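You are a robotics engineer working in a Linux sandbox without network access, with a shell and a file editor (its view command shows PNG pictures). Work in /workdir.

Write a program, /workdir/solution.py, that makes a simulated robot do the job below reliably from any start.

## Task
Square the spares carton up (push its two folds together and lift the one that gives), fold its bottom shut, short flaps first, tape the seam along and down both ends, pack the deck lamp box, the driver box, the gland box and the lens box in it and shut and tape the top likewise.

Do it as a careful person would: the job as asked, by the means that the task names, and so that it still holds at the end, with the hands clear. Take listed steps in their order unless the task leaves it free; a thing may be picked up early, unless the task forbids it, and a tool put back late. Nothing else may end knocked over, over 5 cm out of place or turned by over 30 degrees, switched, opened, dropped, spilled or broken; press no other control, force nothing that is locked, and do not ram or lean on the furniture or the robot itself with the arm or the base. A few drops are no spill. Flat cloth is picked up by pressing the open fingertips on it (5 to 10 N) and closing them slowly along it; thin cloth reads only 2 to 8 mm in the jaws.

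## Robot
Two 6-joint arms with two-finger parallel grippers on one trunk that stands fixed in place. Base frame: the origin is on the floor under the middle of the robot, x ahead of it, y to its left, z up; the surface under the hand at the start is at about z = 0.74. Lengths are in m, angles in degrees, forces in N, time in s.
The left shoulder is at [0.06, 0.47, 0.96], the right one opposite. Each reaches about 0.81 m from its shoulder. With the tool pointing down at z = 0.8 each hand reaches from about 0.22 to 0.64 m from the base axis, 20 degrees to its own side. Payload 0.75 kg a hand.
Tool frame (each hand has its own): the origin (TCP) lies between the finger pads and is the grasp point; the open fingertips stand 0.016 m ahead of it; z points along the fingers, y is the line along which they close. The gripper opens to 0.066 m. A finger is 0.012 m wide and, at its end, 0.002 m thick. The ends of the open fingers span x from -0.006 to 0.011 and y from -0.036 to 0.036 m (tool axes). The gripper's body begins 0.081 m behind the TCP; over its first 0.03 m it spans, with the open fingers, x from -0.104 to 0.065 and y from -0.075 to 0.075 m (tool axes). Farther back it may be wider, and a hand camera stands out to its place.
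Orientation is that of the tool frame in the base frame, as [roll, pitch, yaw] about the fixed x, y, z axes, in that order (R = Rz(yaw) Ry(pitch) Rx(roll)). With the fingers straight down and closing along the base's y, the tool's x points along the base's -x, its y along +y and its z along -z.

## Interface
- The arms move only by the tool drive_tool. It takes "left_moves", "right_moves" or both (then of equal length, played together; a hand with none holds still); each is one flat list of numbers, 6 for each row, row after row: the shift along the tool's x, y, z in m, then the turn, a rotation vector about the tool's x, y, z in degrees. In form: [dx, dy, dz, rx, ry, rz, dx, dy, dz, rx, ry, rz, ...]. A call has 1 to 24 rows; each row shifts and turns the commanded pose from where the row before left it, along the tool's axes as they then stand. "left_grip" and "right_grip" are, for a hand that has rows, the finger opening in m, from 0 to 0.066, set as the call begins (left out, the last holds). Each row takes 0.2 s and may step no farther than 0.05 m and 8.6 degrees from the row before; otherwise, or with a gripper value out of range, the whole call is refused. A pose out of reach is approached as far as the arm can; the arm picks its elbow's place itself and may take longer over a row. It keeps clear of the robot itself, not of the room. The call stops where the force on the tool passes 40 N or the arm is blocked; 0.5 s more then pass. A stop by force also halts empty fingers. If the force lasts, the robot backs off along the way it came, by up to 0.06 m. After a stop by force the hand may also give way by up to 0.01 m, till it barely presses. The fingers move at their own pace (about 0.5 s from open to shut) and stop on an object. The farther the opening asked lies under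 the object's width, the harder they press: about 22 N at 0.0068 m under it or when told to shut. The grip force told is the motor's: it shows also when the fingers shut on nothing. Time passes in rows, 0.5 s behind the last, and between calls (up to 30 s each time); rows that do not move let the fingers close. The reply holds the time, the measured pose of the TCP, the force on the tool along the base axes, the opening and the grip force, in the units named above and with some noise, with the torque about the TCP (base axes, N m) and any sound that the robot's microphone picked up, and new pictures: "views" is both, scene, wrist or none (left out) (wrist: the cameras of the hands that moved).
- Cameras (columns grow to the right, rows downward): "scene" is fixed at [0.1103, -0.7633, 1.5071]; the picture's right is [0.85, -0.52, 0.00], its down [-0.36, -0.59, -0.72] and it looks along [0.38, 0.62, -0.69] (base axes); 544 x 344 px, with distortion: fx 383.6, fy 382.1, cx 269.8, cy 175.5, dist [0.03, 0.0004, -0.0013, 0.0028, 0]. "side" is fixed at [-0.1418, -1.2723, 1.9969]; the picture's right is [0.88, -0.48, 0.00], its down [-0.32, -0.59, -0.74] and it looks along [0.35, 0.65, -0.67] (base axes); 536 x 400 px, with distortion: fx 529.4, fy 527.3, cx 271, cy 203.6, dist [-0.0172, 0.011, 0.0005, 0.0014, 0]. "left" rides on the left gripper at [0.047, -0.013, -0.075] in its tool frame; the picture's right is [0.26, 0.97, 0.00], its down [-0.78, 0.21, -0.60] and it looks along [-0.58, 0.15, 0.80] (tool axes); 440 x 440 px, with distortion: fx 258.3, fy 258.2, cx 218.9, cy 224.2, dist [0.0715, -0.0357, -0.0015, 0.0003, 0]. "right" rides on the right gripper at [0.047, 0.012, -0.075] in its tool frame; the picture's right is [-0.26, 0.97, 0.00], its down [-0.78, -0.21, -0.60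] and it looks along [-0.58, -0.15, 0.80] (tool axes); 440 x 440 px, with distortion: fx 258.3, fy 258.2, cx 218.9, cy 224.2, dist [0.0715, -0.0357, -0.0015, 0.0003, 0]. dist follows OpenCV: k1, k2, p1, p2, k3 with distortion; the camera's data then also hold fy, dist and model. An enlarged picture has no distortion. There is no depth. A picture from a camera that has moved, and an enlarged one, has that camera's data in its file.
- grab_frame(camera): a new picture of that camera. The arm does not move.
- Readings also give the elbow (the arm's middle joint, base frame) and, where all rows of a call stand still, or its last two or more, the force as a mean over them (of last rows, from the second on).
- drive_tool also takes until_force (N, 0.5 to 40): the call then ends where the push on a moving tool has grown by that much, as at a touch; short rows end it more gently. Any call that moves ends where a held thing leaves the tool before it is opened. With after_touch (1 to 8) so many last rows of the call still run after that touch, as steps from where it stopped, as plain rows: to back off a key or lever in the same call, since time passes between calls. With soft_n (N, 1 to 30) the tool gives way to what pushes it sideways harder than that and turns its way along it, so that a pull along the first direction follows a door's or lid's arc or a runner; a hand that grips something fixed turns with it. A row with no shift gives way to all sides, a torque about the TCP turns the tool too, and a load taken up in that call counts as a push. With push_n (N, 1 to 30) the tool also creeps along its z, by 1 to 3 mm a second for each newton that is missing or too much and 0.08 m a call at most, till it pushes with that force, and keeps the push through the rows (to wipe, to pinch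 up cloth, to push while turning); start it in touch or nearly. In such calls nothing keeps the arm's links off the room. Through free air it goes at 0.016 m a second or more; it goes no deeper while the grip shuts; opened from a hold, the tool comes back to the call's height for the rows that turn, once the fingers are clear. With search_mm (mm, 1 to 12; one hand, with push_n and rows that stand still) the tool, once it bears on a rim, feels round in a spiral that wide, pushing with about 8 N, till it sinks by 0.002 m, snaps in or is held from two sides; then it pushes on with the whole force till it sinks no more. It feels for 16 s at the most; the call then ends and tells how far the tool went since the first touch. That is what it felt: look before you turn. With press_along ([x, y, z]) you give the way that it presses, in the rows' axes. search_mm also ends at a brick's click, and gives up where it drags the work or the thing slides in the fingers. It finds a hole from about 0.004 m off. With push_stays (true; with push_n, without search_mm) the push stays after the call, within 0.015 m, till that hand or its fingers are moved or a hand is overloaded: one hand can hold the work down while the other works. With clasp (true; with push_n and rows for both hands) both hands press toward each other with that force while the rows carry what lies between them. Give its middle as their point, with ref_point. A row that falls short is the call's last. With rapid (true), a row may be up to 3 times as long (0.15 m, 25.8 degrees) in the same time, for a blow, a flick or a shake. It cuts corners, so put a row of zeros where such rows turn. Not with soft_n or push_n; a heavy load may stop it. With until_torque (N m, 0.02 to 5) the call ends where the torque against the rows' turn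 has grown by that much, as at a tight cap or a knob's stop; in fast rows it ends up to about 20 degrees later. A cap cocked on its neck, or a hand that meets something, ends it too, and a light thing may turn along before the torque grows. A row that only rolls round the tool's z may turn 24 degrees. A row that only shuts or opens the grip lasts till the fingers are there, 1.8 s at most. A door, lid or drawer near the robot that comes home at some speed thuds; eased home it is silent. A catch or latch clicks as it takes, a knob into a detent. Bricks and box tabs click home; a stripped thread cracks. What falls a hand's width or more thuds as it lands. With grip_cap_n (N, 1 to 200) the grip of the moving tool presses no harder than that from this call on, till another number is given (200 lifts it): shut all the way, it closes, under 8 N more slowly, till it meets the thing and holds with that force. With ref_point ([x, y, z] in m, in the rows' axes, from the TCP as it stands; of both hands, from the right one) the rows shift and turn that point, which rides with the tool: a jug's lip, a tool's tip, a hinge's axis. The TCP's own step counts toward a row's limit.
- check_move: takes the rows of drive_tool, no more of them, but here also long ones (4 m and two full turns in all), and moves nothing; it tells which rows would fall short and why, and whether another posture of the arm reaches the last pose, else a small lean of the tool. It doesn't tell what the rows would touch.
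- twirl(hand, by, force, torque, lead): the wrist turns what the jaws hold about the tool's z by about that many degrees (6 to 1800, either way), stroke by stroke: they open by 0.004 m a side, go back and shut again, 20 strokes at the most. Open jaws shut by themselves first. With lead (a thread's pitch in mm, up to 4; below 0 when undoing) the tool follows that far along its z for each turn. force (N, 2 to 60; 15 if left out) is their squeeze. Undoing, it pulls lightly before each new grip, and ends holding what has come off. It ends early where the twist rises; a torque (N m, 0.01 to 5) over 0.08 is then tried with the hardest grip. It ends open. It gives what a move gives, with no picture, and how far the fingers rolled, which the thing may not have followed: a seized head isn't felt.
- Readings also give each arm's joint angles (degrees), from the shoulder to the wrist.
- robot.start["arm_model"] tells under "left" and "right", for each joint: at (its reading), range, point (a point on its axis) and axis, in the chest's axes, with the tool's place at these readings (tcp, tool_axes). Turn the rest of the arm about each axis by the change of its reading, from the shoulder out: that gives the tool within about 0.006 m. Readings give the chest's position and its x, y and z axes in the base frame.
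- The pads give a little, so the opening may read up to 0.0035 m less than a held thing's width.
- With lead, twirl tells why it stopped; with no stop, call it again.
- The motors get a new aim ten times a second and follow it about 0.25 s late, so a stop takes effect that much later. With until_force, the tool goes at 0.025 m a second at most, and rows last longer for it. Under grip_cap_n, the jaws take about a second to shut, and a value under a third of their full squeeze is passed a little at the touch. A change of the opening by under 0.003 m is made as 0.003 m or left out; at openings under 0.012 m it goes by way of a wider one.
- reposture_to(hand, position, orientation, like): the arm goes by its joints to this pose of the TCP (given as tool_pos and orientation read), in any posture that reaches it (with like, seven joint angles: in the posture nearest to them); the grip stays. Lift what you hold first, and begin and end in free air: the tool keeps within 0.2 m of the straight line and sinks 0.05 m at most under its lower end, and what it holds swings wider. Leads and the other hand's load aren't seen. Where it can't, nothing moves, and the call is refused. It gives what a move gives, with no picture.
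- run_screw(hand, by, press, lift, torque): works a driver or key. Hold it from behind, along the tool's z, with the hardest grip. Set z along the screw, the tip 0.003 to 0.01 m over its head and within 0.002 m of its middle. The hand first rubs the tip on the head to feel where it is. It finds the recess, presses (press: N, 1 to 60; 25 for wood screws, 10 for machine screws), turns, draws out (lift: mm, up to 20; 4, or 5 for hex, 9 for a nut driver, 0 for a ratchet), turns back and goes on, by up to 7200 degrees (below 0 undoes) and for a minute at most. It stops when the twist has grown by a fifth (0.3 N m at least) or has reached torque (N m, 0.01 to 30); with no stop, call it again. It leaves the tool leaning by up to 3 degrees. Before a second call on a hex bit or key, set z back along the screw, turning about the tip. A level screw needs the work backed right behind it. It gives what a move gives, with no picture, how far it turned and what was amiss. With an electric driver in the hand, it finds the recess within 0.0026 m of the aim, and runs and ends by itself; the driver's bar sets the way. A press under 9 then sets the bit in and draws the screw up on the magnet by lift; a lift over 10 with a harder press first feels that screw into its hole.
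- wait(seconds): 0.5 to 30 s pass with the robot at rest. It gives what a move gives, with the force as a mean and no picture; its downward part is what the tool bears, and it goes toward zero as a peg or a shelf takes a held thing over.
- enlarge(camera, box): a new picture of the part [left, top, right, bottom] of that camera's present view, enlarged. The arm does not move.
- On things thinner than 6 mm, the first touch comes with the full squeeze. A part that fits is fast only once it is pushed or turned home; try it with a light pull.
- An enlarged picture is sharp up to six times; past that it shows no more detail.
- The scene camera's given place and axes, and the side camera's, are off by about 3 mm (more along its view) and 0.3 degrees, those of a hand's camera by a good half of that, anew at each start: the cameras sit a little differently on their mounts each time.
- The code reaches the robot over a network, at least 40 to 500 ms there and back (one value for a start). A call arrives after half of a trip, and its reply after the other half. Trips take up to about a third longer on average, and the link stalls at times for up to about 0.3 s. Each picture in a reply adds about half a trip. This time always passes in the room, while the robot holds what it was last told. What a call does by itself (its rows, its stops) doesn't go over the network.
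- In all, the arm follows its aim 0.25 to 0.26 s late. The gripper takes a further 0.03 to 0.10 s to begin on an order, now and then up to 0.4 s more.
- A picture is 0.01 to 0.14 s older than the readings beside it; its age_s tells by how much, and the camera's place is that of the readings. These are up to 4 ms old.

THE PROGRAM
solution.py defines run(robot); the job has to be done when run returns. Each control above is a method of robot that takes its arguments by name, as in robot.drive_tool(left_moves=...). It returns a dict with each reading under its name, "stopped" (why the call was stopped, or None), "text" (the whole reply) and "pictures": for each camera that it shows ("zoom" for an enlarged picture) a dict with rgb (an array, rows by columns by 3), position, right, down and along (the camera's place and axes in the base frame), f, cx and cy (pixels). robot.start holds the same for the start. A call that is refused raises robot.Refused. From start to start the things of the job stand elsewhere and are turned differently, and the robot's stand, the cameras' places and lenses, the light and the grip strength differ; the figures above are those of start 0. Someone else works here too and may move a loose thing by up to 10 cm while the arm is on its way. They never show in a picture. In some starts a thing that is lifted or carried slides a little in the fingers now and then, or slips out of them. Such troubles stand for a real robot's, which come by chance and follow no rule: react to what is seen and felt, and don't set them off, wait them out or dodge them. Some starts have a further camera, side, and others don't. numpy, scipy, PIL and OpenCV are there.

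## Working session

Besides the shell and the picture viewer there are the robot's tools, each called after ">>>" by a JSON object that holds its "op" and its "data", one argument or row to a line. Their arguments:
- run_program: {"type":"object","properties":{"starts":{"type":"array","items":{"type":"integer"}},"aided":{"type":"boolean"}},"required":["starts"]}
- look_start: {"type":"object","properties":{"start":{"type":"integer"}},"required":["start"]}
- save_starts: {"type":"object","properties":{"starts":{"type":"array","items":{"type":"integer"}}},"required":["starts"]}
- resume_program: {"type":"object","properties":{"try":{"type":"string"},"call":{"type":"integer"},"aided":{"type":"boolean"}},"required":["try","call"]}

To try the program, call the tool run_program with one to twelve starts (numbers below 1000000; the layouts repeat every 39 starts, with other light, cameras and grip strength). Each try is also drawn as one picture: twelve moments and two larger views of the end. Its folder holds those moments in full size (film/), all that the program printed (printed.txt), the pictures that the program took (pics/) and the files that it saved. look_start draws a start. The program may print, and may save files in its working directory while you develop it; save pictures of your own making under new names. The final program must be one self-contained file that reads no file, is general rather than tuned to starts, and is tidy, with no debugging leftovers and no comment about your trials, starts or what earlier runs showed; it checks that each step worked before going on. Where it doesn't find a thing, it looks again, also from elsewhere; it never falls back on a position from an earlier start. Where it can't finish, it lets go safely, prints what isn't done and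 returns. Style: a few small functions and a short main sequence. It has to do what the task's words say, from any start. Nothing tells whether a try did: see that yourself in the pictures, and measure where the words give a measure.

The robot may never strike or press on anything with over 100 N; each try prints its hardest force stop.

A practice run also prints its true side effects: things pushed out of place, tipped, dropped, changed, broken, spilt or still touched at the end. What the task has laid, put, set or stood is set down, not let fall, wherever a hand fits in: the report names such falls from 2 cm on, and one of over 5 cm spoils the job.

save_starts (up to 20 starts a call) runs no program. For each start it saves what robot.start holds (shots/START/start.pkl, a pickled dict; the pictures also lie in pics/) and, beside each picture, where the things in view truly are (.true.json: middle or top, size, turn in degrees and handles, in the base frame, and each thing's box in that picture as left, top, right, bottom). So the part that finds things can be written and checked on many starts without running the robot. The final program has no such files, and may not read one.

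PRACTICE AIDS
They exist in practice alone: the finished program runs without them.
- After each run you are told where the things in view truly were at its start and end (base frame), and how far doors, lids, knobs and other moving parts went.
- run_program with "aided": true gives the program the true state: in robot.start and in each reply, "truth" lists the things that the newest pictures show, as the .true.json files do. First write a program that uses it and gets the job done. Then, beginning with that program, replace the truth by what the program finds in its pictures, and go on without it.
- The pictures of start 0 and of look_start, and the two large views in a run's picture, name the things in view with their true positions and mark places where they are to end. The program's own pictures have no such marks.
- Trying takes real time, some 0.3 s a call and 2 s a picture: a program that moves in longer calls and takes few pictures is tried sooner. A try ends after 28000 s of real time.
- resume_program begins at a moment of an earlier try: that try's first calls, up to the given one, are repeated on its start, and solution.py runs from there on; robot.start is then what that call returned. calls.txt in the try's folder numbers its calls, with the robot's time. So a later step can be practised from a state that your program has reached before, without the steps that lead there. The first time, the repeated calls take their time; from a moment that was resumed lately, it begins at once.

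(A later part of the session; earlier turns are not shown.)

```bash
cd /workdir/runs/003_start7; python3 -c "
import cv2,numpy as np
ims=[cv2.imread(n+'.png') for n in ['leaf2','leaf3','leaf4','leaf5','gun','cart']]
print([i.shape for i in ims])
H=max(i.shape[0] for i in ims);W=max(i.shape[1] for i in ims)
ims=[cv2.copyMakeBorder(i,0,H-i.shape[0],0,W-i.shape[1],0) for i in ims]
cv2.imwrite('/workdir/pics/t.png',np.vstack([np.hstack(ims[:3]),np.hstack(ims[3:])]))
"; cat pics/001_zoom.json
```

```text
[(346, 544, 3), (346, 544, 3), (346, 544, 3), (346, 544, 3), (346, 544, 3), (346, 544, 3)]
{"position": [-0.1046, -0.7661, 1.3972], "right": [0.609, -0.7932, 0.0], "down": [-0.4696, -0.3606, -0.8059], "along": [0.6392, 0.4908, -0.5921], "f": 995.5, "cx": 90.1, "cy": 249.2, "age_s": 0.039}
```

View /workdir/pics/t.png

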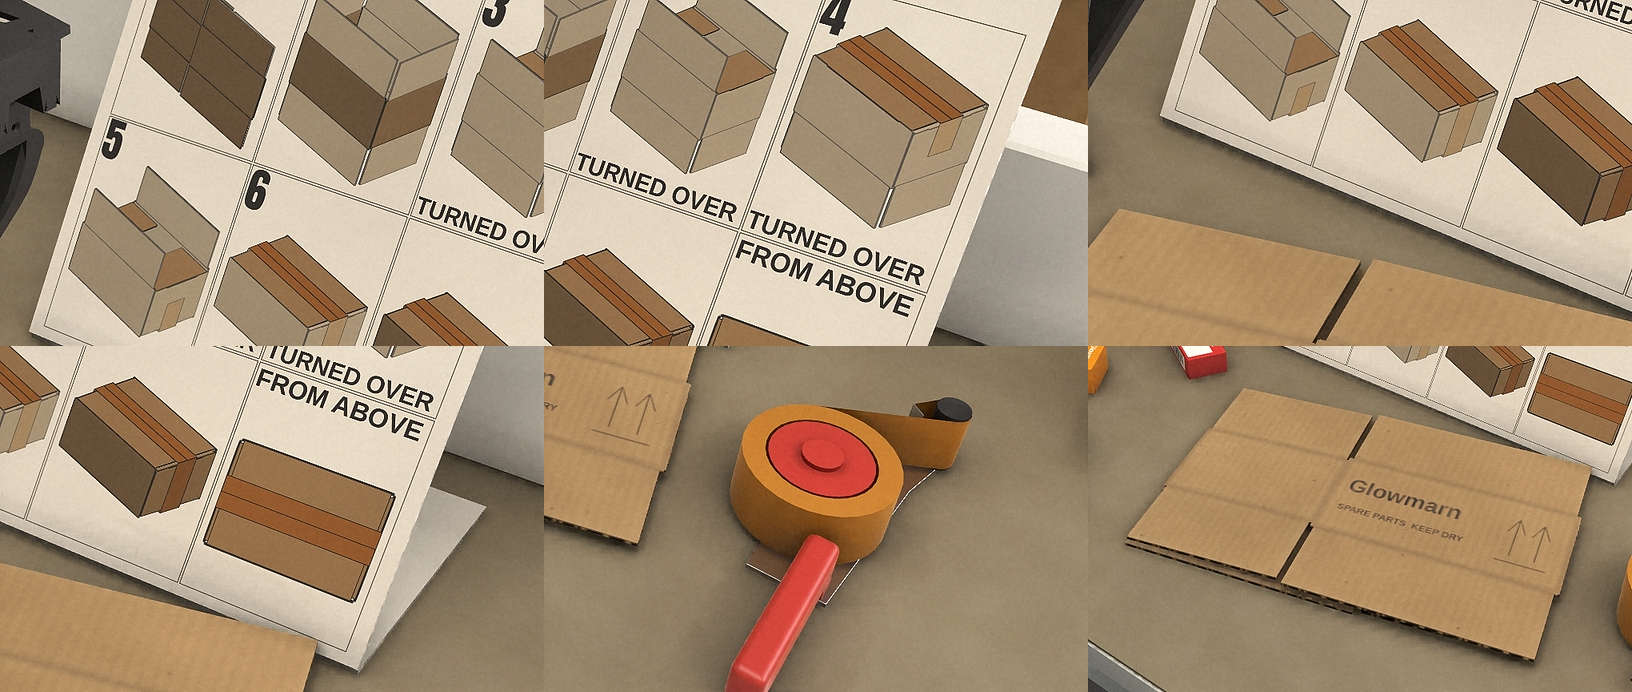

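```bash
cd /workdir; mkdir -p dev; cat > solution.py <<'EOF'
import numpy as np, cv2, json, time, os, sys
from scipy.spatial.transform import Rotation as Ro
def pose(r,h):
    return np.array(r[h+'_tool_pos']), Ro.from_euler('xyz',r[h+'_orientation'],degrees=True).as_matrix()
def down(yaw=0):
    return Ro.from_euler('z',yaw,degrees=True).as_matrix()@np.diag([-1.,1,-1])
def rows(p,R,q,S,step=0.04,turn=8):
    rv=Ro.from_matrix(R.T@S).as_rotvec()
    n=int(max(np.linalg.norm(q-p)/step,np.degrees(np.linalg.norm(rv))/turn))+1
    out=[]
    for i in range(n):
        out+=list(R.T@(q-p)/n)+list(np.degrees(rv)/n)
        R=R@Ro.from_rotvec(rv/n).as_matrix()
    return [float(x) for x in out]
def run(robot):
    print(os.getcwd(), os.listdir('.'), [a for a in dir(robot) if not a.startswith('_')])
    def sv(n,r,c='zoom'):
        cv2.imwrite(n+'.png', r['pictures'][c]['rgb'][:,:,::-1])
    r=robot.start
    p,R=pose(r,'right')
    def go(q,S,**k):
        nonlocal p,R
        t=time.time()
        q=np.array(q,float)
        r=robot.drive_tool(right_moves=rows(p,R,q,S),**k)
        p,R=q,S
        a,B=pose(r,'right')
        print('t',r['t'],'real %.1f'%(time.time()-t),'err',np.round(a-q,4),np.round(Ro.from_matrix(B@S.T).as_rotvec(degrees=True),1),r['right_ft_force'],r['stopped'],r['right_joint angles'])
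        return r
    r=go([0.35,-0.6,1.0],down(0),views='both'); print(r['text']); print([t for t in r['truth'] if 'gun' in t['name']] if isinstance(r['truth'],list) else r['truth'])
    for i in range(3): r=go(p,R)
    r=go(p+[0.001,0,0],R)
    r=go(p+[0.001,0,0],R)
    r=go(p+[0.001,0,0],R)
    r=go([0.45,-0.7,0.92],down(0),views='wrist')
    r=go([0.55,-0.7,0.88],down(0),views='wrist')
    r=go([0.55,-0.62,0.88],down(-70),views='wrist')
    r=go([0.55,-0.75,0.88],down(70),views='wrist')
    r=go([0.35,-0.75,0.9],down(70),views='wrist')
    r=go([0.35,-0.45,0.9],down(0),views='wrist')
    t=time.time(); r=robot.wait(seconds=10); print(time.time()-t)
    print(r['text'])
    print(robot.check_move(right_moves=[-0.5,0,0,0,0,0])['text'])
EOF
```

```text
(no output)
```

>>> {"op": "run_program", "data": {
  "starts": [7],
  "aided": true
}}

```text
start 7: the program ran to its end; ended at 31 s after 15 calls; force stops 0; side effects: none; picture: runs/004_start7/film.png
truly, at the start (base frame, m): spares carton middle [0.497, -0.298, 0.742], turned -75.0 degrees; deck lamp box middle [0.387, -0.071, 0.761], turned -25.0 degrees; spares carton inside top [0.454, -0.309, 0.818], turned -75.0 degrees; driver box middle [0.601, 0.068, 0.755], turned 116.0 degrees; gland box middle [0.497, 0.003, 0.756], turned -151.0 degrees; lens box middle [0.612, -0.073, 0.753], turned -120.0 degrees; spares carton left bottom flap middle [0.406, -0.286, 0.748], turned to 0.0 degrees (shut 90.0, open 0.0); spares carton front bottom flap middle [0.411, -0.321, 0.742], turned to 0.0 degrees (shut 90.0, open 0.0); spares carton left wall middle [0.488, -0.264, 0.748], turned to 2.0 degrees (shut 90.0, open 0.0); spares carton back bottom flap middle [0.45, -0.466, 0.751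], turned to 0.0 degrees (shut 90.0, open 0.0); spares carton right bottom flap middle [0.463, -0.499, 0.744], turned to -0.0 degrees (shut 90.0, open 0.0); spares carton back wall middle [0.536, -0.443, 0.751], turned to 178.0 degrees (shut 90.0, open 0.0); spares carton left top flap middle [0.57, -0.242, 0.748], turned to 0.0 degrees (shut 90.0, open 0.0); spares carton right wall middle [0.545, -0.477, 0.744], turned to 2.0 degrees (shut 90.0, open 0.0); spares carton front top flap middle [0.583, -0.275, 0.742], turned to 0.0 degrees (shut 90.0, open 0.0); spares carton back top flap middle [0.621, -0.42, 0.751], turned to 0.0 degrees (shut 90.0, open 0.0)
truly, at the end (base frame, m): spares carton middle [0.497, -0.298, 0.742], turned -75.0 degrees; deck lamp box middle [0.387, -0.071, 0.761], turned -25.0 degrees; spares carton inside top [0.454, -0.309, 0.818], turned -75.0 degrees; driver box middle [0.601, 0.068, 0.755], turned 116.0 degrees; gland box middle [0.497, 0.003, 0.756], turned -151.0 degrees; lens box middle [0.612, -0.073, 0.753], turned -120.0 degrees; spares carton back bottom flap middle [0.45, -0.466, 0.751], turned to 0.0 degrees (shut 90.0, open 0.0); spares carton right bottom flap middle [0.463, -0.499, 0.744], turned to -0.0 degrees (shut 90.0, open 0.0); spares carton front bottom flap middle [0.411, -0.321, 0.742], turned to 0.0 degrees (shut 90.0, open 0.0); spares carton left bottom flap middle [0.406, -0.286, 0.748], turned to 0.0 degrees (shut 90.0, open 0.0); spares carton back wall middle [0.536, -0.443, 0.751], turned to 178.0 degrees (shut 90.0, open 0.0); spares carton right wall middle [0.545, -0.477, 0.744], turned to 2.0 degrees (shut 90.0, open 0.0); spares carton left wall middle [0.488, -0.264, 0.748], turned to 2.0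 degrees (shut 90.0, open 0.0); spares carton back top flap middle [0.621, -0.42, 0.751], turned to 0.0 degrees (shut 90.0, open 0.0); red tape gun middle [0.516, -0.667, 0.769], turned 0.0 degrees; spares carton left top flap middle [0.57, -0.242, 0.748], turned to 0.0 degrees (shut 90.0, open 0.0)
truly, parts that move: spares carton left bottom flap turns from 90 (shut) to 0 (open) degrees: 0 at the start, 0 to 0 on the way, 0 at the end; spares carton front bottom flap turns from 90 (shut) to 0 (open) degrees: 0 at the start, 0 to 0 on the way, 0 at the end; spares carton left wall turns from 90 (shut) to 0 (open) degrees: 2 at the start, 2 to 2 on the way, 2 at the end; spares carton back bottom flap turns from 90 (shut) to 0 (open) degrees: 0 at the start, 0 to 0 on the way, 0 at the end; spares carton right bottom flap turns from 90 (shut) to 0 (open) degrees: -0 at the start, -0 to -0 on the way, -0 at the end; spares carton back wall turns from 90 (shut) to 0 (open) degrees: 178 at the start, 178 to 178 on the way, 178 at the end; spares carton left top flap turns from 90 (shut) to 0 (open) degrees: 0 at the start, 0 to 0 on the way, 0 at the end; spares carton right wall turns from 90 (shut) to 0 (open) degrees: 2 at the start, 2 to 2 on the way, 2 at the end
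 [[0.422, -0.685, 0.769]]}]
t 2.9 real 0.7 err [-0.0028  0.0015 -0.0024] [ 0.6  0.4 -0. ] [-4.1, 2.3, -1.4] None [-24.3, -6.6, 0.0, 109.6, 0.4, 77.7, -24.4]
t 3.7 real 0.8 err [-0.0025  0.0013 -0.0023] [ 0.6  0.4 -0. ] [-3.5, 1.5, -0.9] None [-24.4, -6.6, 0.0, 109.6, 0.4, 77.6, -24.4]
t 4.5 real 0.7 err [-0.0023  0.0012 -0.0022] [ 0.6  0.3 -0. ] [-2.3, 1.0, -0.5] None [-24.4, -6.6, 0.0, 109.5, 0.4, 77.6, -24.4]
t 5.2 real 0.8 err [-0.003   0.001  -0.0024] [ 0.6  0.4 -0.1] [-4.8, 1.8, -1.8] None [-24.4, -6.5, 0.0, 109.5, 0.4, 77.6, -24.4]
t 6.0 real 0.7 err [-0.0038  0.001  -0.0022] [ 0.6  0.3 -0. ] [-4.2, 1.6, -0.6] None [-24.4, -6.5, 0.0, 109.4, 0.4, 77.6, -24.4]
t 6.8 real 0.7 err [-0.0045  0.0008 -0.0025] [ 0.6  0.4 -0. ] [-4.0, 2.2, -1.7] None [-24.4, -6.4, 0.0, 109.4, 0.4, 77.6, -24.4]
t 8.4 real 2.0 err [-0.002   0.0053 -0.0022] [ 0.9  0.6 -0. ] [-5.5, 3.6, -0.4] None [-30.3, 22.1, 0.0, 86.9, 0.4, 72.0, -30.4]
t 9.6 real 2.6 err [-0.0037  0.0026 -0.0007] [ 0.6  0.3 -0.1] [-7.3, 4.5, -0.5] None [-25.2, 42.2, 0.0, 60.0, 0.4, 78.4, -25.3]
t 12.1 real 3.9 err [-0.0032  0.0006 -0.0173] [1.3 2.  0.3] [9.3, -2.8, -1.0] None [-17.3, 38.4, 0.0, 70.3, 0.7, 73.6, 52.1]
t 16.3 real 6.2 err [ 0.0012  0.0035 -0.0026] [ 0.7 -0.1 -0.3] [-9.4, 6.0, -1.4] None [-29.6, 49.4, 0.0, 47.0, 0.6, 83.9, -99.4]
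t 18.2 real 3.5 err [ 0.0038  0.0033 -0.0119] [1.6 0.7 0. ] [4.0, -3.5, -0.4] None [-43.6, 17.0, 0.0, 101.2, 0.8, 63.4, -114.0]
t 20.6 real 3.2 err [ 0.0005  0.     -0.0033] [ 0.3  0.6 -0. ] [3.7, 0.9, -1.2] None [3.7, -3.1, 0.0, 126.7, 0.5, 57.1, 3.3]
9.372431755065918
t: 31.2
left_tool_pos: [0.2883, 0.0333, 1.0671]
left_orientation: [179.2, -0.2, 179.9]
left_ft_force: [0.1, -0.3, 0.2]
left_mean force: [-0.14, 0.1, 0.02]
left_ft_torque: [0.05, 0.02, 0.04]
left_width: 0.066
left_gripper_force: 0.1
left_joint angles: [62.5, 31.3, 0.0, 43.0, -0.2, 106.5, 62.3]
left_elbow: [0.156, 0.2868, 1.1851]
right_tool_pos: [0.3485, -0.4486, 0.897]
right_orientation: [179.8, -0.8, -179.9]
right_ft_force: [3.6, -0.6, -1.5]
right_mean force: [3.65, -0.04, -1.56]
right_ft_torque: [0.06, -0.08, 0.01]
right_width: 0.066
right_gripper_force: 0.0
right_joint angles: [4.0, -3.3, 0.0, 126.9, 0.4, 57.2, 3.7]
right_elbow: [0.1019, -0.4671, 1.263]
chest position: [-0.0001, 0.0001, 0.96]
chest axes: [[1.0, 0.0, 0.0], [0.0, 1.0, 0.0], [0.0, 0.0, 1.0]]
right hand would fall short: row 1 (row 1: the arm is stretched; short by 0.203 m and 0.0 degrees; no clear posture reaches the last pose from here)
```

```bash
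cd /workdir/runs/004_start7; head -c 3500 printed.txt; echo; grep -o "{'name': 'red tape gun.*" printed.txt; ls pics; cat > /workdir/dev/grid.py <<'EOF'
import sys,cv2,numpy as np
cols=int(sys.argv[1]); sc=float(sys.argv[2]); fs=sys.argv[3:]
ims=[]
for f in fs:
    im=cv2.imread(f)
    im=cv2.resize(im,None,fx=sc,fy=sc,interpolation=cv2.INTER_CUBIC if sc>1 else cv2.INTER_AREA)
    cv2.putText(im,f.split('/')[-1][:-4],(3,14),0,0.5,(0,255,255),1)
    ims.append(im)
H=max(i.shape[0] for i in ims);W=max(i.shape[1] for i in ims)
ims=[cv2.copyMakeBorder(i,0,H-i.shape[0],0,W-i.shape[1],0) for i in ims]
while len(ims)%cols: ims.append(ims[0]*0)
cv2.imwrite('/workdir/pics/t.png',np.vstack([np.hstack(ims[i:i+cols]) for i in range(0,len(ims),cols)]))
EOF
python3 /workdir/dev/grid.py 3 1.2 pics/0{08,09,10,11,12,13}_right.png
```

```text
/workdir/runs/004_start7 ['.link', 'solution.py', 'printed.txt', 'pics'] ['Refused', 'start']
t 2.0 real 3.4 err [-0.0031  0.0031 -0.0024] [0.6 0.5 0.1] [-4.4, 2.1, -1.0] None [-24.1, -6.7, 0.0, 109.7, 0.4, 77.7, -24.3]
t: 2.0
left_tool_pos: [0.2887, 0.0338, 1.0672]
left_orientation: [179.2, -0.3, -180.0]
left_ft_force: [0.3, 0.0, 0.4]
left_ft_torque: [0.02, 0.03, -0.01]
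left_width: 0.066
left_gripper_force: 0.2
left_joint angles: [62.4, 31.3, 0.0, 43.0, -0.1, 106.6, 62.3]
left_elbow: [0.1559, 0.2869, 1.1861]
right_tool_pos: [0.3469, -0.5969, 0.9976]
right_orientation: [179.4, -0.5, -179.9]
right_ft_force: [-4.4, 2.1, -1.0]
right_ft_torque: [0.05, 0.17, 0.05]
right_width: 0.066
right_gripper_force: 0.1
right_joint angles: [-24.1, -6.7, 0.0, 109.7, 0.4, 77.7, -24.3]
right_elbow: [0.0822, -0.48, 1.2651]
right joints allow a turn about the tool's z of: [200.0, -150.0]
chest position: [-0.0001, 0.0001, 0.96]
chest axes: [[1.0, 0.0, 0.0], [0.0, 1.0, 0.0], [0.0, 0.0, 1.0]]
[{'name': 'red tape gun', 'centre': [0.516, -0.667, 0.769], 'size': [0.307, 0.125, 0.058], 'yaw': 0.0, 'tilt': 0, 'foot_top_z': [0.74, 0.798], 'handles': [[0.422, -0.685, 0.769]]}]
t 2.9 real 0.7 err [-0.0028  0.0015 -0.0024] [ 0.6  0.4 -0. ] [-4.1, 2.3, -1.4] None [-24.3, -6.6, 0.0, 109.6, 0.4, 77.7, -24.4]
t 3.7 real 0.8 err [-0.0025  0.0013 -0.0023] [ 0.6  0.4 -0. ] [-3.5, 1.5, -0.9] None [-24.4, -6.6, 0.0, 109.6, 0.4, 77.6, -24.4]
t 4.5 real 0.7 err [-0.0023  0.0012 -0.0022] [ 0.6  0.3 -0. ] [-2.3, 1.0, -0.5] None [-24.4, -6.6, 0.0, 109.5, 0.4, 77.6, -24.4]
t 5.2 real 0.8 err [-0.003   0.001  -0.0024] [ 0.6  0.4 -0.1] [-4.8, 1.8, -1.8] None [-24.4, -6.5, 0.0, 109.5, 0.4, 77.6, -24.4]
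t 6.0 real 0.7 err [-0.0038  0.001  -0.0022] [ 0.6  0.3 -0. ] [-4.2, 1.6, -0.6] None [-24.4, -6.5, 0.0, 109.4, 0.4, 77.6, -24.4]
t 6.8 real 0.7 err [-0.0045  0.0008 -0.0025] [ 0.6  0.4 -0. ] [-4.0, 2.2, -1.7] None [-24.4, -6.4, 0.0, 109.4, 0.4, 77.6, -24.4]
t 8.4 real 2.0 err [-0.002   0.0053 -0.0022] [ 0.9  0.6 -0. ] [-5.5, 3.6, -0.4] None [-30.3, 22.1, 0.0, 86.9, 0.4, 72.0, -30.4]
t 9.6 real 2.6 err [-0.0037  0.0026 -0.0007] [ 0.6  0.3 -0.1] [-7.3, 4.5, -0.5] None [-25.2, 42.2, 0.0, 60.0, 0.4, 78.4, -25.3]
t 12.1 real 3.9 err [-0.0032  0.0006 -0.0173] [1.3 2.  0.3] [9.3, -2.8, -1.0] None [-17.3, 38.4, 0.0, 70.3, 0.7, 73.6, 52.1]
t 16.3 real 6.2 err [ 0.0012  0.0035 -0.0026] [ 0.7 -0.1 -0.3] [-9.4, 6.0, -1.4] None [-29.6, 49.4, 0.0, 47.0, 0.6, 83.9, -99.4]
t 18.2 real 3.5 err [ 0.0038  0.0033 -0.0119] [1.6 0.7 0. ] [4.0, -3.5, -0.4] None [-43.6, 17.0, 0.0, 101.2, 0.8, 63.4, -114.0]
t 20.6 real 3.2 err [ 0.0005  0.     -0.0033] [ 0.3  0.6 -0. ] [3.7, 0.9, -1.2] None [3.7, -3.1, 0.0, 126.7, 0.5, 57.1, 3.3]
9.372431755065918
t: 31.2
left_tool_pos: [0.2883, 0.0333, 1.0671]
left_orientation: [179.2, -0.2, 179.9]
left_ft_force: [0.1, -0.3, 0.2]
left_mean force: [-0.14, 0.1, 0.02]
left_ft_torque: [0.05, 0.02, 0.04]
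left_width: 0.066
left_gripper_force: 0.1
left_joint angles: [62.5, 31.3, 0.0, 43.0, -0.2, 106.5, 62.3]
left_elbow: [0.156, 0.2868, 1.1851]
right_tool_pos: [0.3485, -0.4486, 0.897]
right_orientation: [179.8, -0.8, -179.9]
right_ft_force: [3.6, -0.6, -1.5]
right_mean force: [3.65, -0.04, -1.56]
right_ft_torque: [0.06, -0.08, 0.01]
right_width: 0.066
right_gripper_force: 0.0
right_joint angles: [4.0, -3.3, 0.0, 126.9, 0.4, 57.2, 3.7]
right_elbow: [0.1019, -0.4671, 1.263]
chest position: [-0.0001, 0.0001, 0.96]
chest axes: [[1.0, 0.0, 0.0], [0.0, 1.0, 0.0], [0.0, 0.0, 1.0]]
right hand wou
{'name': 'red tape gun', 'centre': [0.516, -0.667, 0.769], 'size': [0.307, 0.125, 0.058], 'yaw': 0.0, 'tilt': 0, 'foot_top_z': [0.74, 0.798], 'handles': [[0.422, -0.685, 0.769]]}]
000_left.json
000_left.png
000_right.json
000_right.png
000_scene.json
000_scene.png
000_side.json
000_side.png
001_right.json
001_right.png
001_scene.json
001_scene.png
008_right.json
008_right.png
010_right.json
010_right.png
011_right.json
011_right.png
012_right.json
012_right.png
014_right.json
014_right.png
015_right.json
015_right.png[ WARN:0@0.030] global loadsave.cpp:275 findDecoder imread_('pics/009_right.png'): can't open/read file: check file path/integrity
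Traceback (most recent call last):
  File "/workdir/dev/grid.py", line 6, in <module>
    im=cv2.resize(im,None,fx=sc,fy=sc,interpolation=cv2.INTER_CUBIC if sc>1 else cv2.INTER_AREA)
cv2.error: OpenCV(4.12.0) /io/opencv/modules/imgproc/src/resize.cpp:4208: error: (-215:Assertion failed) !ssize.empty() in function 'resize'
```

View /workdir/pics/t.png

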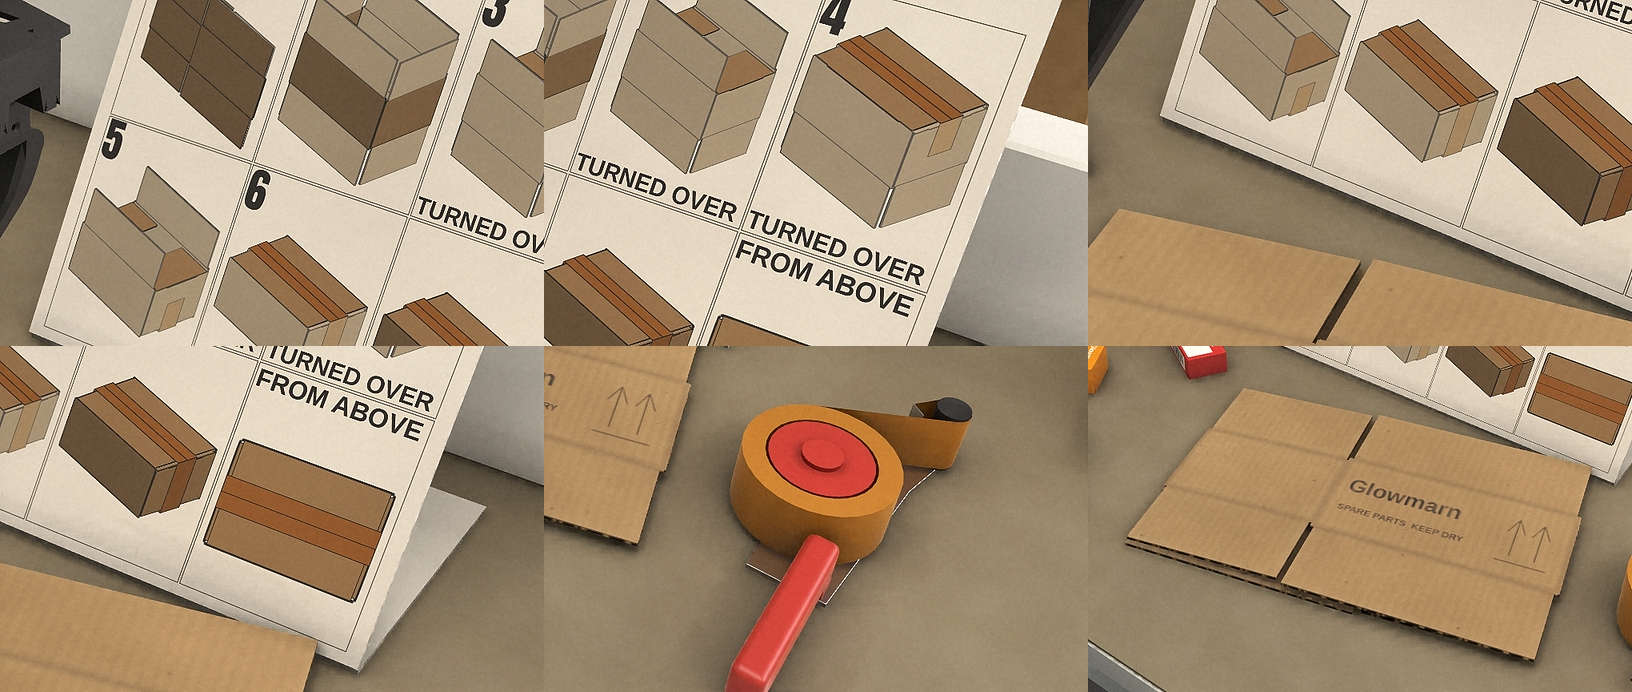

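```bash
cd /workdir/runs/004_start7; cat calls.txt; python3 /workdir/dev/grid.py 3 1.2 pics/0{08,10,11,12,14,15}_right.png
```

```text
1 2.0 s drive_tool
2 2.9 s drive_tool
3 3.7 s drive_tool
4 4.5 s drive_tool
5 5.2 s drive_tool
6 6.0 s drive_tool
7 6.8 s drive_tool
8 8.4 s drive_tool
9 9.6 s drive_tool
10 12.1 s drive_tool
11 16.3 s drive_tool
12 18.2 s drive_tool
13 20.6 s drive_tool
14 31.2 s wait
15 31.3 s check_move
```

View /workdir/pics/t.png

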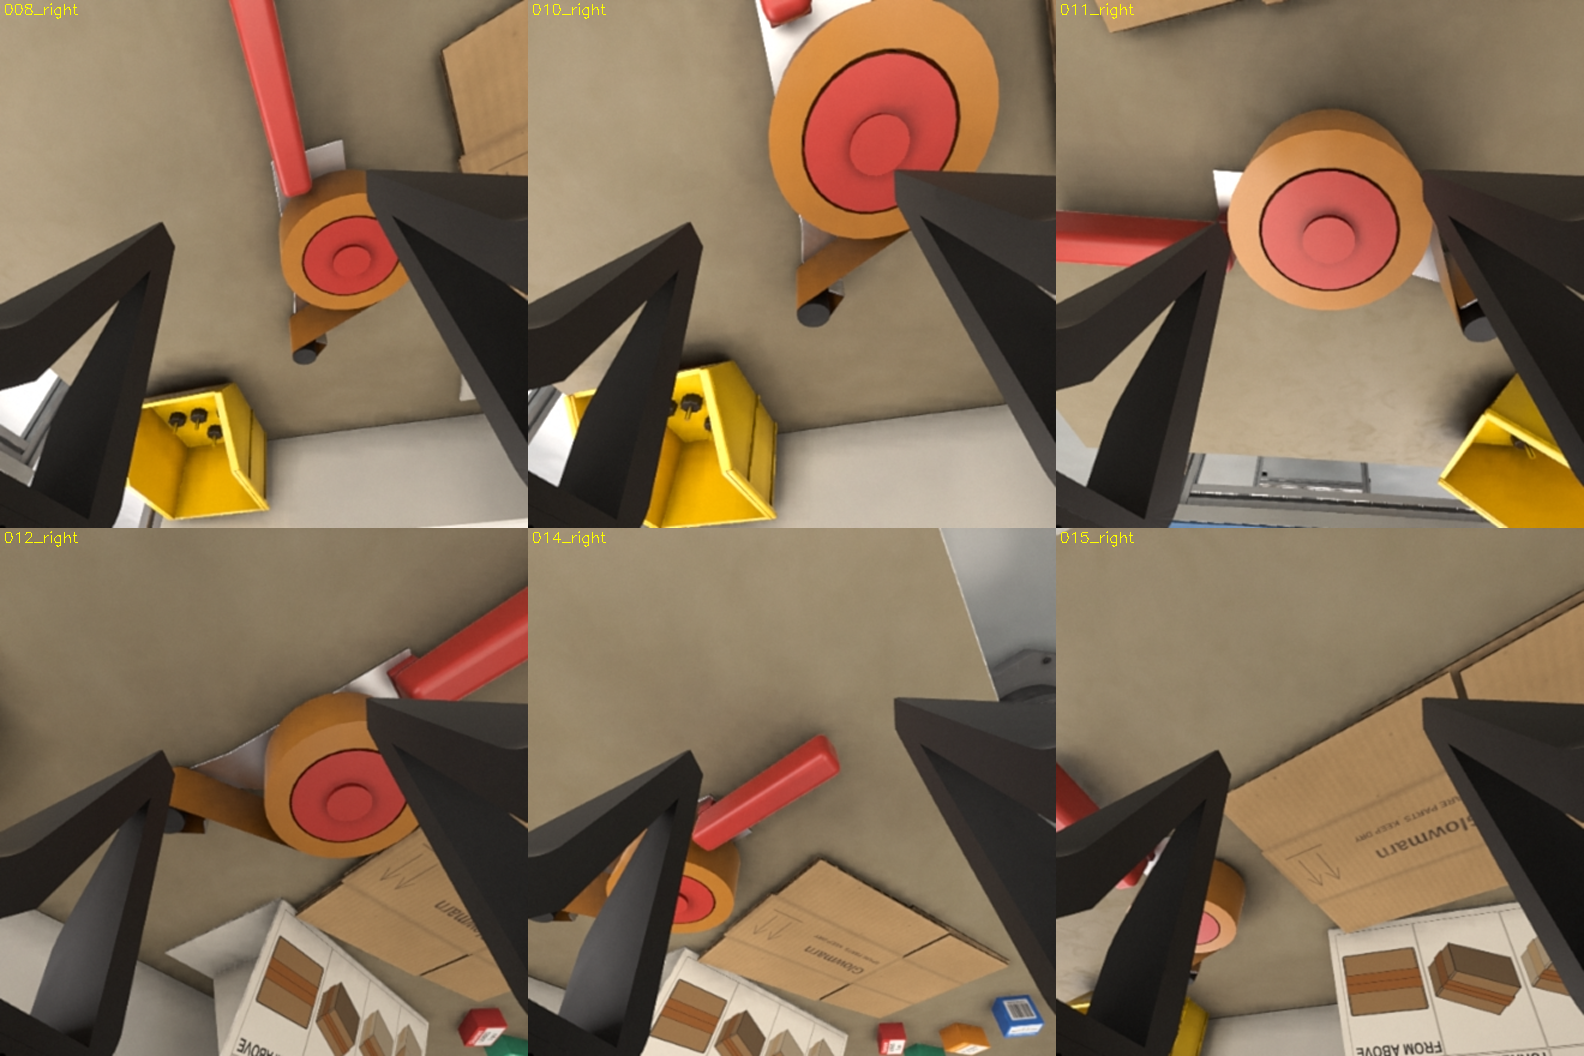

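```bash
cd /workdir; cat > dev/base.py <<'EOF'
import numpy as np, cv2, json, time, os, sys
from scipy.spatial.transform import Rotation as Ro
np.set_printoptions(precision=4,suppress=True,linewidth=160)
def pose(r,h):
    return np.array(r[h+'_tool_pos']), Ro.from_euler('xyz',r[h+'_orientation'],degrees=True).as_matrix()
def rot(ax,a):
    v={'x':[1,0,0],'y':[0,1,0],'z':[0,0,1]}[ax] if isinstance(ax,str) else ax
    v=np.array(v,float); return Ro.from_rotvec(v/np.linalg.norm(v)*np.radians(a)).as_matrix()
def down(yaw=0):
    return rot('z',yaw)@np.diag([-1.,1,-1])
def nrows(p,R,q,S,step,turn):
    rv=Ro.from_matrix(R.T@S).as_rotvec()
    return int(max(np.linalg.norm(q-p)/step,np.degrees(np.linalg.norm(rv))/turn))+1
def rows(p,R,q,S,n):
    rv=Ro.from_matrix(R.T@S).as_rotvec()
    out=[]
    for i in range(n):
        out+=list(R.T@(q-p)/n)+list(np.degrees(rv)/n)
        R=R@Ro.from_rotvec(rv/n).as_matrix()
    return [float(x) for x in out]
class Bot:
    def __init__(s,robot):
        s.rb=robot; s.r=robot.start; s.cmd={h:pose(s.r,h) for h in ('left','right')}; s.n=0
    def go(s,left=None,right=None,step=0.04,turn=8,quiet=False,**k):
        tg={h:(np.array(t[0],float),t[1] if t[1] is not None else s.cmd[h][1]) for h,t in (('left',left),('right',right)) if t is not None}
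        n=max(nrows(*s.cmd[h],*tg[h],step,turn) for h in tg)
        R={h:rows(*s.cmd[h],*tg[h],n) for h in tg}
        for i in range(0,n,24):
            kk=dict(k)
            if i+24<n: kk.pop('views',None)
            s.r=r=s.rb.drive_tool(**{h+'_moves':R[h][6*i:6*i+144] for h in tg},**kk)
            if r['stopped']: break
        for h in tg:
            a,B=pose(r,h)
            s.cmd[h]=tg[h] if not r['stopped'] else (a,B)
            if not quiet: print('t',r['t'],h,a,'err',np.round(a-tg[h][0],4),np.round(Ro.from_matrix(B@tg[h][1].T).as_rotvec(degrees=True),1),'F',r[h+'_ft_force'],'w',r[h+'_width'],r['stopped'] or '')
        return r
    def sv(s,n,r,c='zoom'):
        p=r['pictures'][c]
        cv2.imwrite(n+'.png', p['rgb'][:,:,::-1])
        json.dump({k:(v.tolist() if hasattr(v,'tolist') else v) for k,v in p.items() if k!='rgb'},open(n+'.json','w'))
    def zoom(s,n,cam,P,half):
        c=s.cams[cam] if cam in ('scene','side') else s.rb.grab_frame(camera=cam)['pictures'][cam]
        u,v=proj(c,P); H,W=c['rgb'].shape[:2]; hh=half*H/W
        u=min(max(u,half),W-half); v=min(max(v,hh),H-hh)
        r=s.rb.enlarge(camera=cam,box=[int(u-half),int(v-hh),int(u+half),int(v+hh)]); s.sv(n,r); return r
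def proj(c,P):
    d=np.array(P,float)-c['position']; z=d@c['along']
    return np.array([c['cx']+c['f']*(d@c['right'])/z, c['cy']+c.get('fy',c['f'])*(d@c['down'])/z])
EOF
cat dev/base.py > solution.py; cat >> solution.py <<'EOF'
def run(robot):
    b=Bot(robot); b.cams=robot.start['pictures']
    head=np.array([0.655,-0.705,0.79])
    def look(n,cam,yaw,tilt,half=60,P=head):
        S=down(yaw)@rot('y',tilt)
        b.go(right=(np.array(cam)-S@[0.047,0.012,-0.075],S))
        r=robot.grab_frame(camera='right'); b.sv(n+'f',r,'right')
        b.zoom(n,'right',P,half)
    b.go(right=([0.4,-0.6,1.0],down(0)))
    look('a',[0.64,-0.70,0.97],0,25)
    look('b',[0.64,-0.58,0.93],-90,0)
    look('c',[0.62,-0.70,1.05],0,25,150,[0.52,-0.68,0.77])
    look('d',[0.64,-0.83,0.93],90,0)
    look('e',[0.70,-0.61,0.95],-130,0)
    b.go(right=([0.45,-0.5,0.95],down(0)))
    b.zoom('g1','scene',[0.45,-0.5,1.05],90)
    b.go(right=([0.45,-0.5,0.95],down(90)))
    b.zoom('g2','scene',[0.45,-0.5,1.05],90)
    b.go(right=([0.45,-0.5,0.95],down(-45)),right_grip=0)
    b.zoom('g3','scene',[0.45,-0.5,1.05],90)
    b.zoom('g4','side',[0.45,-0.5,1.05],90)
EOF
```

```text
(no output)
```

>>> {"op": "run_program", "data": {
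  "starts": [7]
}}

```text
start 7: the program ran to its end; ended at 24 s after 28 calls; force stops 0; side effects: none; picture: runs/005_start7/film.png
truly, at the start (base frame, m): spares carton middle [0.497, -0.298, 0.742], turned -75.0 degrees; deck lamp box middle [0.387, -0.071, 0.761], turned -25.0 degrees; spares carton inside top [0.454, -0.309, 0.818], turned -75.0 degrees; driver box middle [0.601, 0.068, 0.755], turned 116.0 degrees; gland box middle [0.497, 0.003, 0.756], turned -151.0 degrees; lens box middle [0.612, -0.073, 0.753], turned -120.0 degrees; spares carton left bottom flap middle [0.406, -0.286, 0.748], turned to 0.0 degrees (shut 90.0, open 0.0); spares carton front bottom flap middle [0.411, -0.321, 0.742], turned to 0.0 degrees (shut 90.0, open 0.0); spares carton left wall middle [0.488, -0.264, 0.748], turned to 2.0 degrees (shut 90.0, open 0.0); spares carton back bottom flap middle [0.45, -0.466, 0.751], turned to 0.0 degrees (shut 90.0, open 0.0); spares carton right bottom flap middle [0.463, -0.499, 0.744], turned to -0.0 degrees (shut 90.0, open 0.0); spares carton back wall middle [0.536, -0.443, 0.751], turned to 178.0 degrees (shut 90.0, open 0.0); spares carton left top flap middle [0.57, -0.242, 0.748], turned to 0.0 degrees (shut 90.0, open 0.0); spares carton right wall middle [0.545, -0.477, 0.744], turned to 2.0 degrees (shut 90.0, open 0.0); spares carton front top flap middle [0.583, -0.275, 0.742], turned to 0.0 degrees (shut 90.0, open 0.0); spares carton back top flap middle [0.621, -0.42, 0.751], turned to 0.0 degrees (shut 90.0, open 0.0)
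truly, at the end (base frame, m): spares carton middle [0.497, -0.298, 0.742], turned -75.0 degrees; deck lamp box middle [0.387, -0.071, 0.761], turned -25.0 degrees; spares carton inside top [0.454, -0.309, 0.818], turned -75.0 degrees; driver box middle [0.601, 0.068, 0.755], turned 116.0 degrees; gland box middle [0.497, 0.003, 0.756], turned -151.0 degrees; lens box middle [0.612, -0.073, 0.753], turned -120.0 degrees; red tape gun middle [0.516, -0.667, 0.769], turned 0.0 degrees; spares carton right wall middle [0.545, -0.477, 0.744], turned to 2.0 degrees (shut 90.0, open 0.0); spares carton right bottom flap middle [0.463, -0.499, 0.744], turned to -0.0 degrees (shut 90.0, open 0.0); spares carton right top flap middle [0.627, -0.455, 0.744], turned to -0.0 degrees (shut 90.0, open 0.0); spares carton back wall middle [0.536, -0.443, 0.751], turned to 178.0 degrees (shut 90.0, open 0.0); spares carton back bottom flap middle [0.45, -0.466, 0.751], turned to 0.0 degrees (shut 90.0, open 0.0); spares carton back top flap middle [0.621, -0.42, 0.751], turned to 0.0 degrees (shut 90.0, open 0.0); thumb screw middle [0.804, -0.861, 0.757], turned 130.0 degrees; thumb screw middle [0.804, -0.903, 0.757], turned 46.0 degrees; parts bin middle [0.805, -0.9, 0.79], turned -90.0 degrees
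truly, parts that move: spares carton left bottom flap turns from 90 (shut) to 0 (open) degrees: 0 at the start, 0 to 0 on the way, 0 at the end; spares carton front bottom flap turns from 90 (shut) to 0 (open) degrees: 0 at the start, 0 to 0 on the way, 0 at the end; spares carton left wall turns from 90 (shut) to 0 (open) degrees: 2 at the start, 2 to 2 on the way, 2 at the end; spares carton back bottom flap turns from 90 (shut) to 0 (open) degrees: 0 at the start, 0 to 0 on the way, 0 at the end; spares carton right bottom flap turns from 90 (shut) to 0 (open) degrees: -0 at the start, -0 to -0 on the way, -0 at the end; spares carton back wall turns from 90 (shut) to 0 (open) degrees: 178 at the start, 178 to 178 on the way, 178 at the end; spares carton left top flap turns from 90 (shut) to 0 (open) degrees: 0 at the start, 0 to 0 on the way, 0 at the end; spares carton right wall turns from 90 (shut) to 0 (open) degrees: 2 at the start, 2 to 2 on the way, 2 at the end
t 2.0 right [ 0.3963 -0.5963  0.9971] err [-0.0037  0.0037 -0.0029] [ 0.6  0.5 -0.1] F [-4.8, 2.0, -0.9] w 0.066 
t 3.9 right [ 0.5574 -0.6691  0.9276] err [-0.0935  0.0429  0.0454] [  0.4 -10.3  -0.1] F [-0.3, -0.3, 0.6] w 0.066 
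t 7.3 right [ 0.5346 -0.5821  0.8825] err [-0.0934  0.0449  0.0275] [ 1.1 -7.7  0. ] F [6.4, -1.3, -1.1] w 0.066 
t 10.8 right [ 0.523  -0.6674  1.0004] err [-0.1079  0.0446  0.0382] [ 0.7 -9.7 -0. ] F [-10.1, 4.9, -3.9] w 0.066 
t 14.1 right [ 0.5615 -0.7364  0.9002] err [-0.0905  0.0466  0.0452] [ 0.5 -9.7 -0.2] F [2.2, -0.5, 1.8] w 0.066 
t 16.9 right [ 0.5616 -0.6751  0.8907] err [-0.099  -0.0368  0.0157] [  6.3  -5.6 -79.9] F [8.8, -3.5, 0.4] w 0.066 
t 18.1 right [ 0.5622 -0.6727  0.8913] err [ 0.1122 -0.1727 -0.0587] [ -9.7  -3.9 150.5] F [0.8, -0.8, -2.8] w 0.066 
t 19.1 right [ 0.5619 -0.6704  0.8913] err [ 0.1119 -0.1704 -0.0587] [-3.3 -6.7 61.2] F [-2.8, 0.3, -2.3] w 0.066 
t 23.2 right [ 0.5631 -0.6696  0.8927] err [ 0.1131 -0.1696 -0.0573] [-3.7 -6.8 61.8] F [4.8, -1.4, -0.5] w 0.0
```

```bash
cd /workdir/runs/005_start7; python3 /workdir/dev/grid.py 4 0.9 af.png a.png bf.png b.png cf.png c.png df.png d.png; python3 -c "import mujoco" ; pip list 2>/dev/null | head -30
```

```text
(no output)
```

View /workdir/pics/t.png

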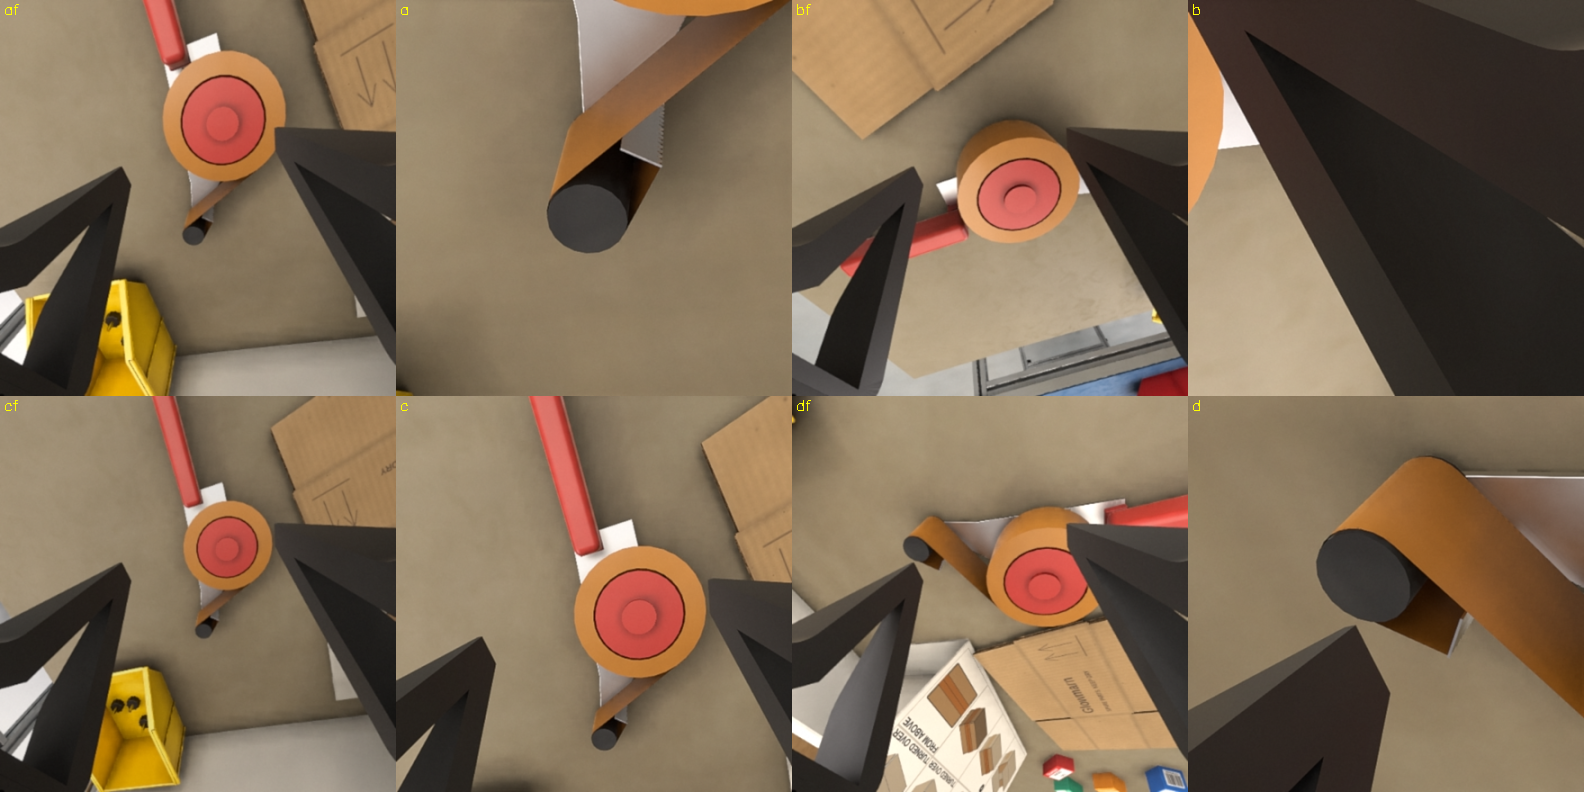

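```bash
cd /workdir; python3 - <<'EOF'
import importlib.metadata as m
print(sorted((d.metadata['Name'],d.version) for d in m.distributions()))
EOF
which gcc g++ cc
```

```text
[('PyOpenGL', '3.1.10'), ('absl-py', '2.2.2'), ('etils', '1.12.0'), ('fsspec', '2024.12.0'), ('glfw', '2.10.0'), ('importlib_resources', '6.4.4'), ('mujoco', '3.10.0'), ('numpy', '2.3.5'), ('opencv-python-headless', '4.12.0.88'), ('pillow', '12.3.0'), ('scipy', '1.16.1'), ('typing_extensions', '4.15.0'), ('zipp', '3.21.0')]
which: no gcc in (/usr/local/sbin:/usr/local/bin:/usr/sbin:/usr/bin:/sbin:/bin)
which: no g++ in (/usr/local/sbin:/usr/local/bin:/usr/sbin:/usr/bin:/sbin:/bin)
which: no cc in (/usr/local/sbin:/usr/local/bin:/usr/sbin:/usr/bin:/sbin:/bin)
```

```bash
cd /workdir; cat > dev/kin.py <<'EOF'
import numpy as np
from scipy.spatial.transform import Rotation as Ro
def Rx(a): c,s=np.cos(a),np.sin(a); return np.array([[1,0,0],[0,c,-s],[0,s,c]])
def Ry(a): c,s=np.cos(a),np.sin(a); return np.array([[c,0,s],[0,1,0],[-s,0,c]])
def Rz(a): c,s=np.cos(a),np.sin(a); return np.array([[c,-s,0],[s,c,0],[0,0,1]])
SH={'left':np.array([0.06,0.47,0.96]),'right':np.array([0.06,-0.47,0.96])}
L1=np.hypot(0.05955,0.3); A1=np.arctan2(0.05955,0.3); L2=0.3; L3=0.1997
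def fk(h,q):
    s=1 if h=='right' else -1
    q=np.radians(q)
    R=Rz(s*q[0])@Ry(q[1]); e=SH[h]+R@[0.05955,0,0.3]
    R=R@Ry(q[2]); w=e+R@[0,0,L2]
    R=R@Rz(s*q[3])@Ry(q[4])@Rz(s*q[5])
    return w+R@[0,0,L3],R,e,w
def ik(h,p,R,flip=False):
    s=1 if h=='right' else -1
    d=np.array(p)-R[:,2]*L3-SH[h]; D=np.linalg.norm(d)
    if D>L1+L2-1e-4: return None
    q1=np.arctan2(d[1],d[0]); pol=np.arctan2(np.hypot(d[0],d[1]),d[2])
    a=np.arccos((L1*L1+D*D-L2*L2)/(2*L1*D)); b=np.arccos((D*D-L1*L1-L2*L2)/(2*L1*L2))
    q2=pol-a-A1; q3=b+A1
    M=(Rz(q1)@Ry(q2+q3)).T@R
    q5=np.arccos(np.clip(M[2,2],-1,1)); q4=np.arctan2(M[1,2],M[0,2]); q6=np.arctan2(M[2,1],-M[2,0])
    if flip: q5=-q5; q4-=np.pi*np.sign(q4); q6-=np.pi*np.sign(q6)
    return np.degrees([s*q1,q2,q3,s*q4,q5,s*q6])
if __name__=='__main__':
    import pickle
    for i in (0,2,5,7,38):
        st=pickle.load(open(f'/workdir/shots/{i}/start.pkl','rb'))
        for h in SH:
            q=np.array(st[h+'_joint angles'])[[0,1,3,4,5,6]]
            p,R,e,w=fk(h,q); R0=Ro.from_euler('xyz',st[h+'_orientation'],degrees=True).as_matrix()
            print(np.round(p-st[h+'_tool_pos'],4),np.round(Ro.from_matrix(R@R0.T).as_rotvec(degrees=True),1),np.round(ik(h,st[h+'_tool_pos'],R0)-q,1), np.round(np.array(st['arm_model'][h]['axis'][4])@(w-e)/L2,2),st['arm_model'][h]['point'][1])
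    print(fk('right',[-43.6, 17.0, 101.2, 0.8, 63.4, -114.0])[0])
EOF
python3 dev/kin.py; cat runs/005_start7/calls.txt | head -5
```

```text
[0.0004 0.0004 0.0006] [ 0. -0.  0.] [ 0.   0.1 -0.   0.  -0.1  0. ] -1.0 [0.06, 0.47, 0.0]
[ 0.0001 -0.0002 -0.0001] [ 0.   0.1 -0. ] [ 0.1 -0.   0.  -0.1 -0.   0.1] 1.0 [0.06, -0.47, 0.0]
[-0.0004  0.0003 -0.0001] [-0.   0.1 -0. ] [ 0.1 -0.   0.  -0.  -0.1  0.1] -1.0 [0.06, 0.47, 0.0]
[-0.0002  0.0001  0.0001] [0.  0.  0.1] [-0.   0.  -0.  -0.  -0.   0.1] 1.0 [0.06, -0.47, 0.0]
[-0.0002  0.0001 -0.    ] [ 0.  0. -0.] [ 0.  0. -0.  0.  0.  0.] -1.0 [0.06, 0.47, 0.0]
[-0.0002  0.0003  0.    ] [0.1 0.1 0.1] [-0.  -0.   0.  -0.1 -0.1  0.1] 1.0 [0.06, -0.47, 0.0]
[-0.0003  0.     -0.0003] [-0.  0.  0.] [-0.   0.1 -0.2 -0.   0.1 -0. ] -1.0 [0.06, 0.47, 0.0]
[-0.0001 -0.0004  0.    ] [-0.  0. -0.] [ 0.1  0.  -0.  -0.  -0.1  0.1] 1.0 [0.06, -0.47, 0.0]
[0.     0.0002 0.0001] [0.  0.1 0. ] [ 0.  0. -0. -0. -0.  0.] -1.0 [0.06, 0.47, 0.0]
[-0.0005  0.0002  0.0002] [0.  0.1 0.1] [-0.   0.  -0.  -0.  -0.1  0.1] 1.0 [0.06, -0.47, 0.0]
[ 0.35391017 -0.74644415  0.88810866]
1 2.0 s drive_tool
2 3.9 s drive_tool
3 4.0 s grab_frame
4 4.2 s grab_frame
5 4.3 s enlarge
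```

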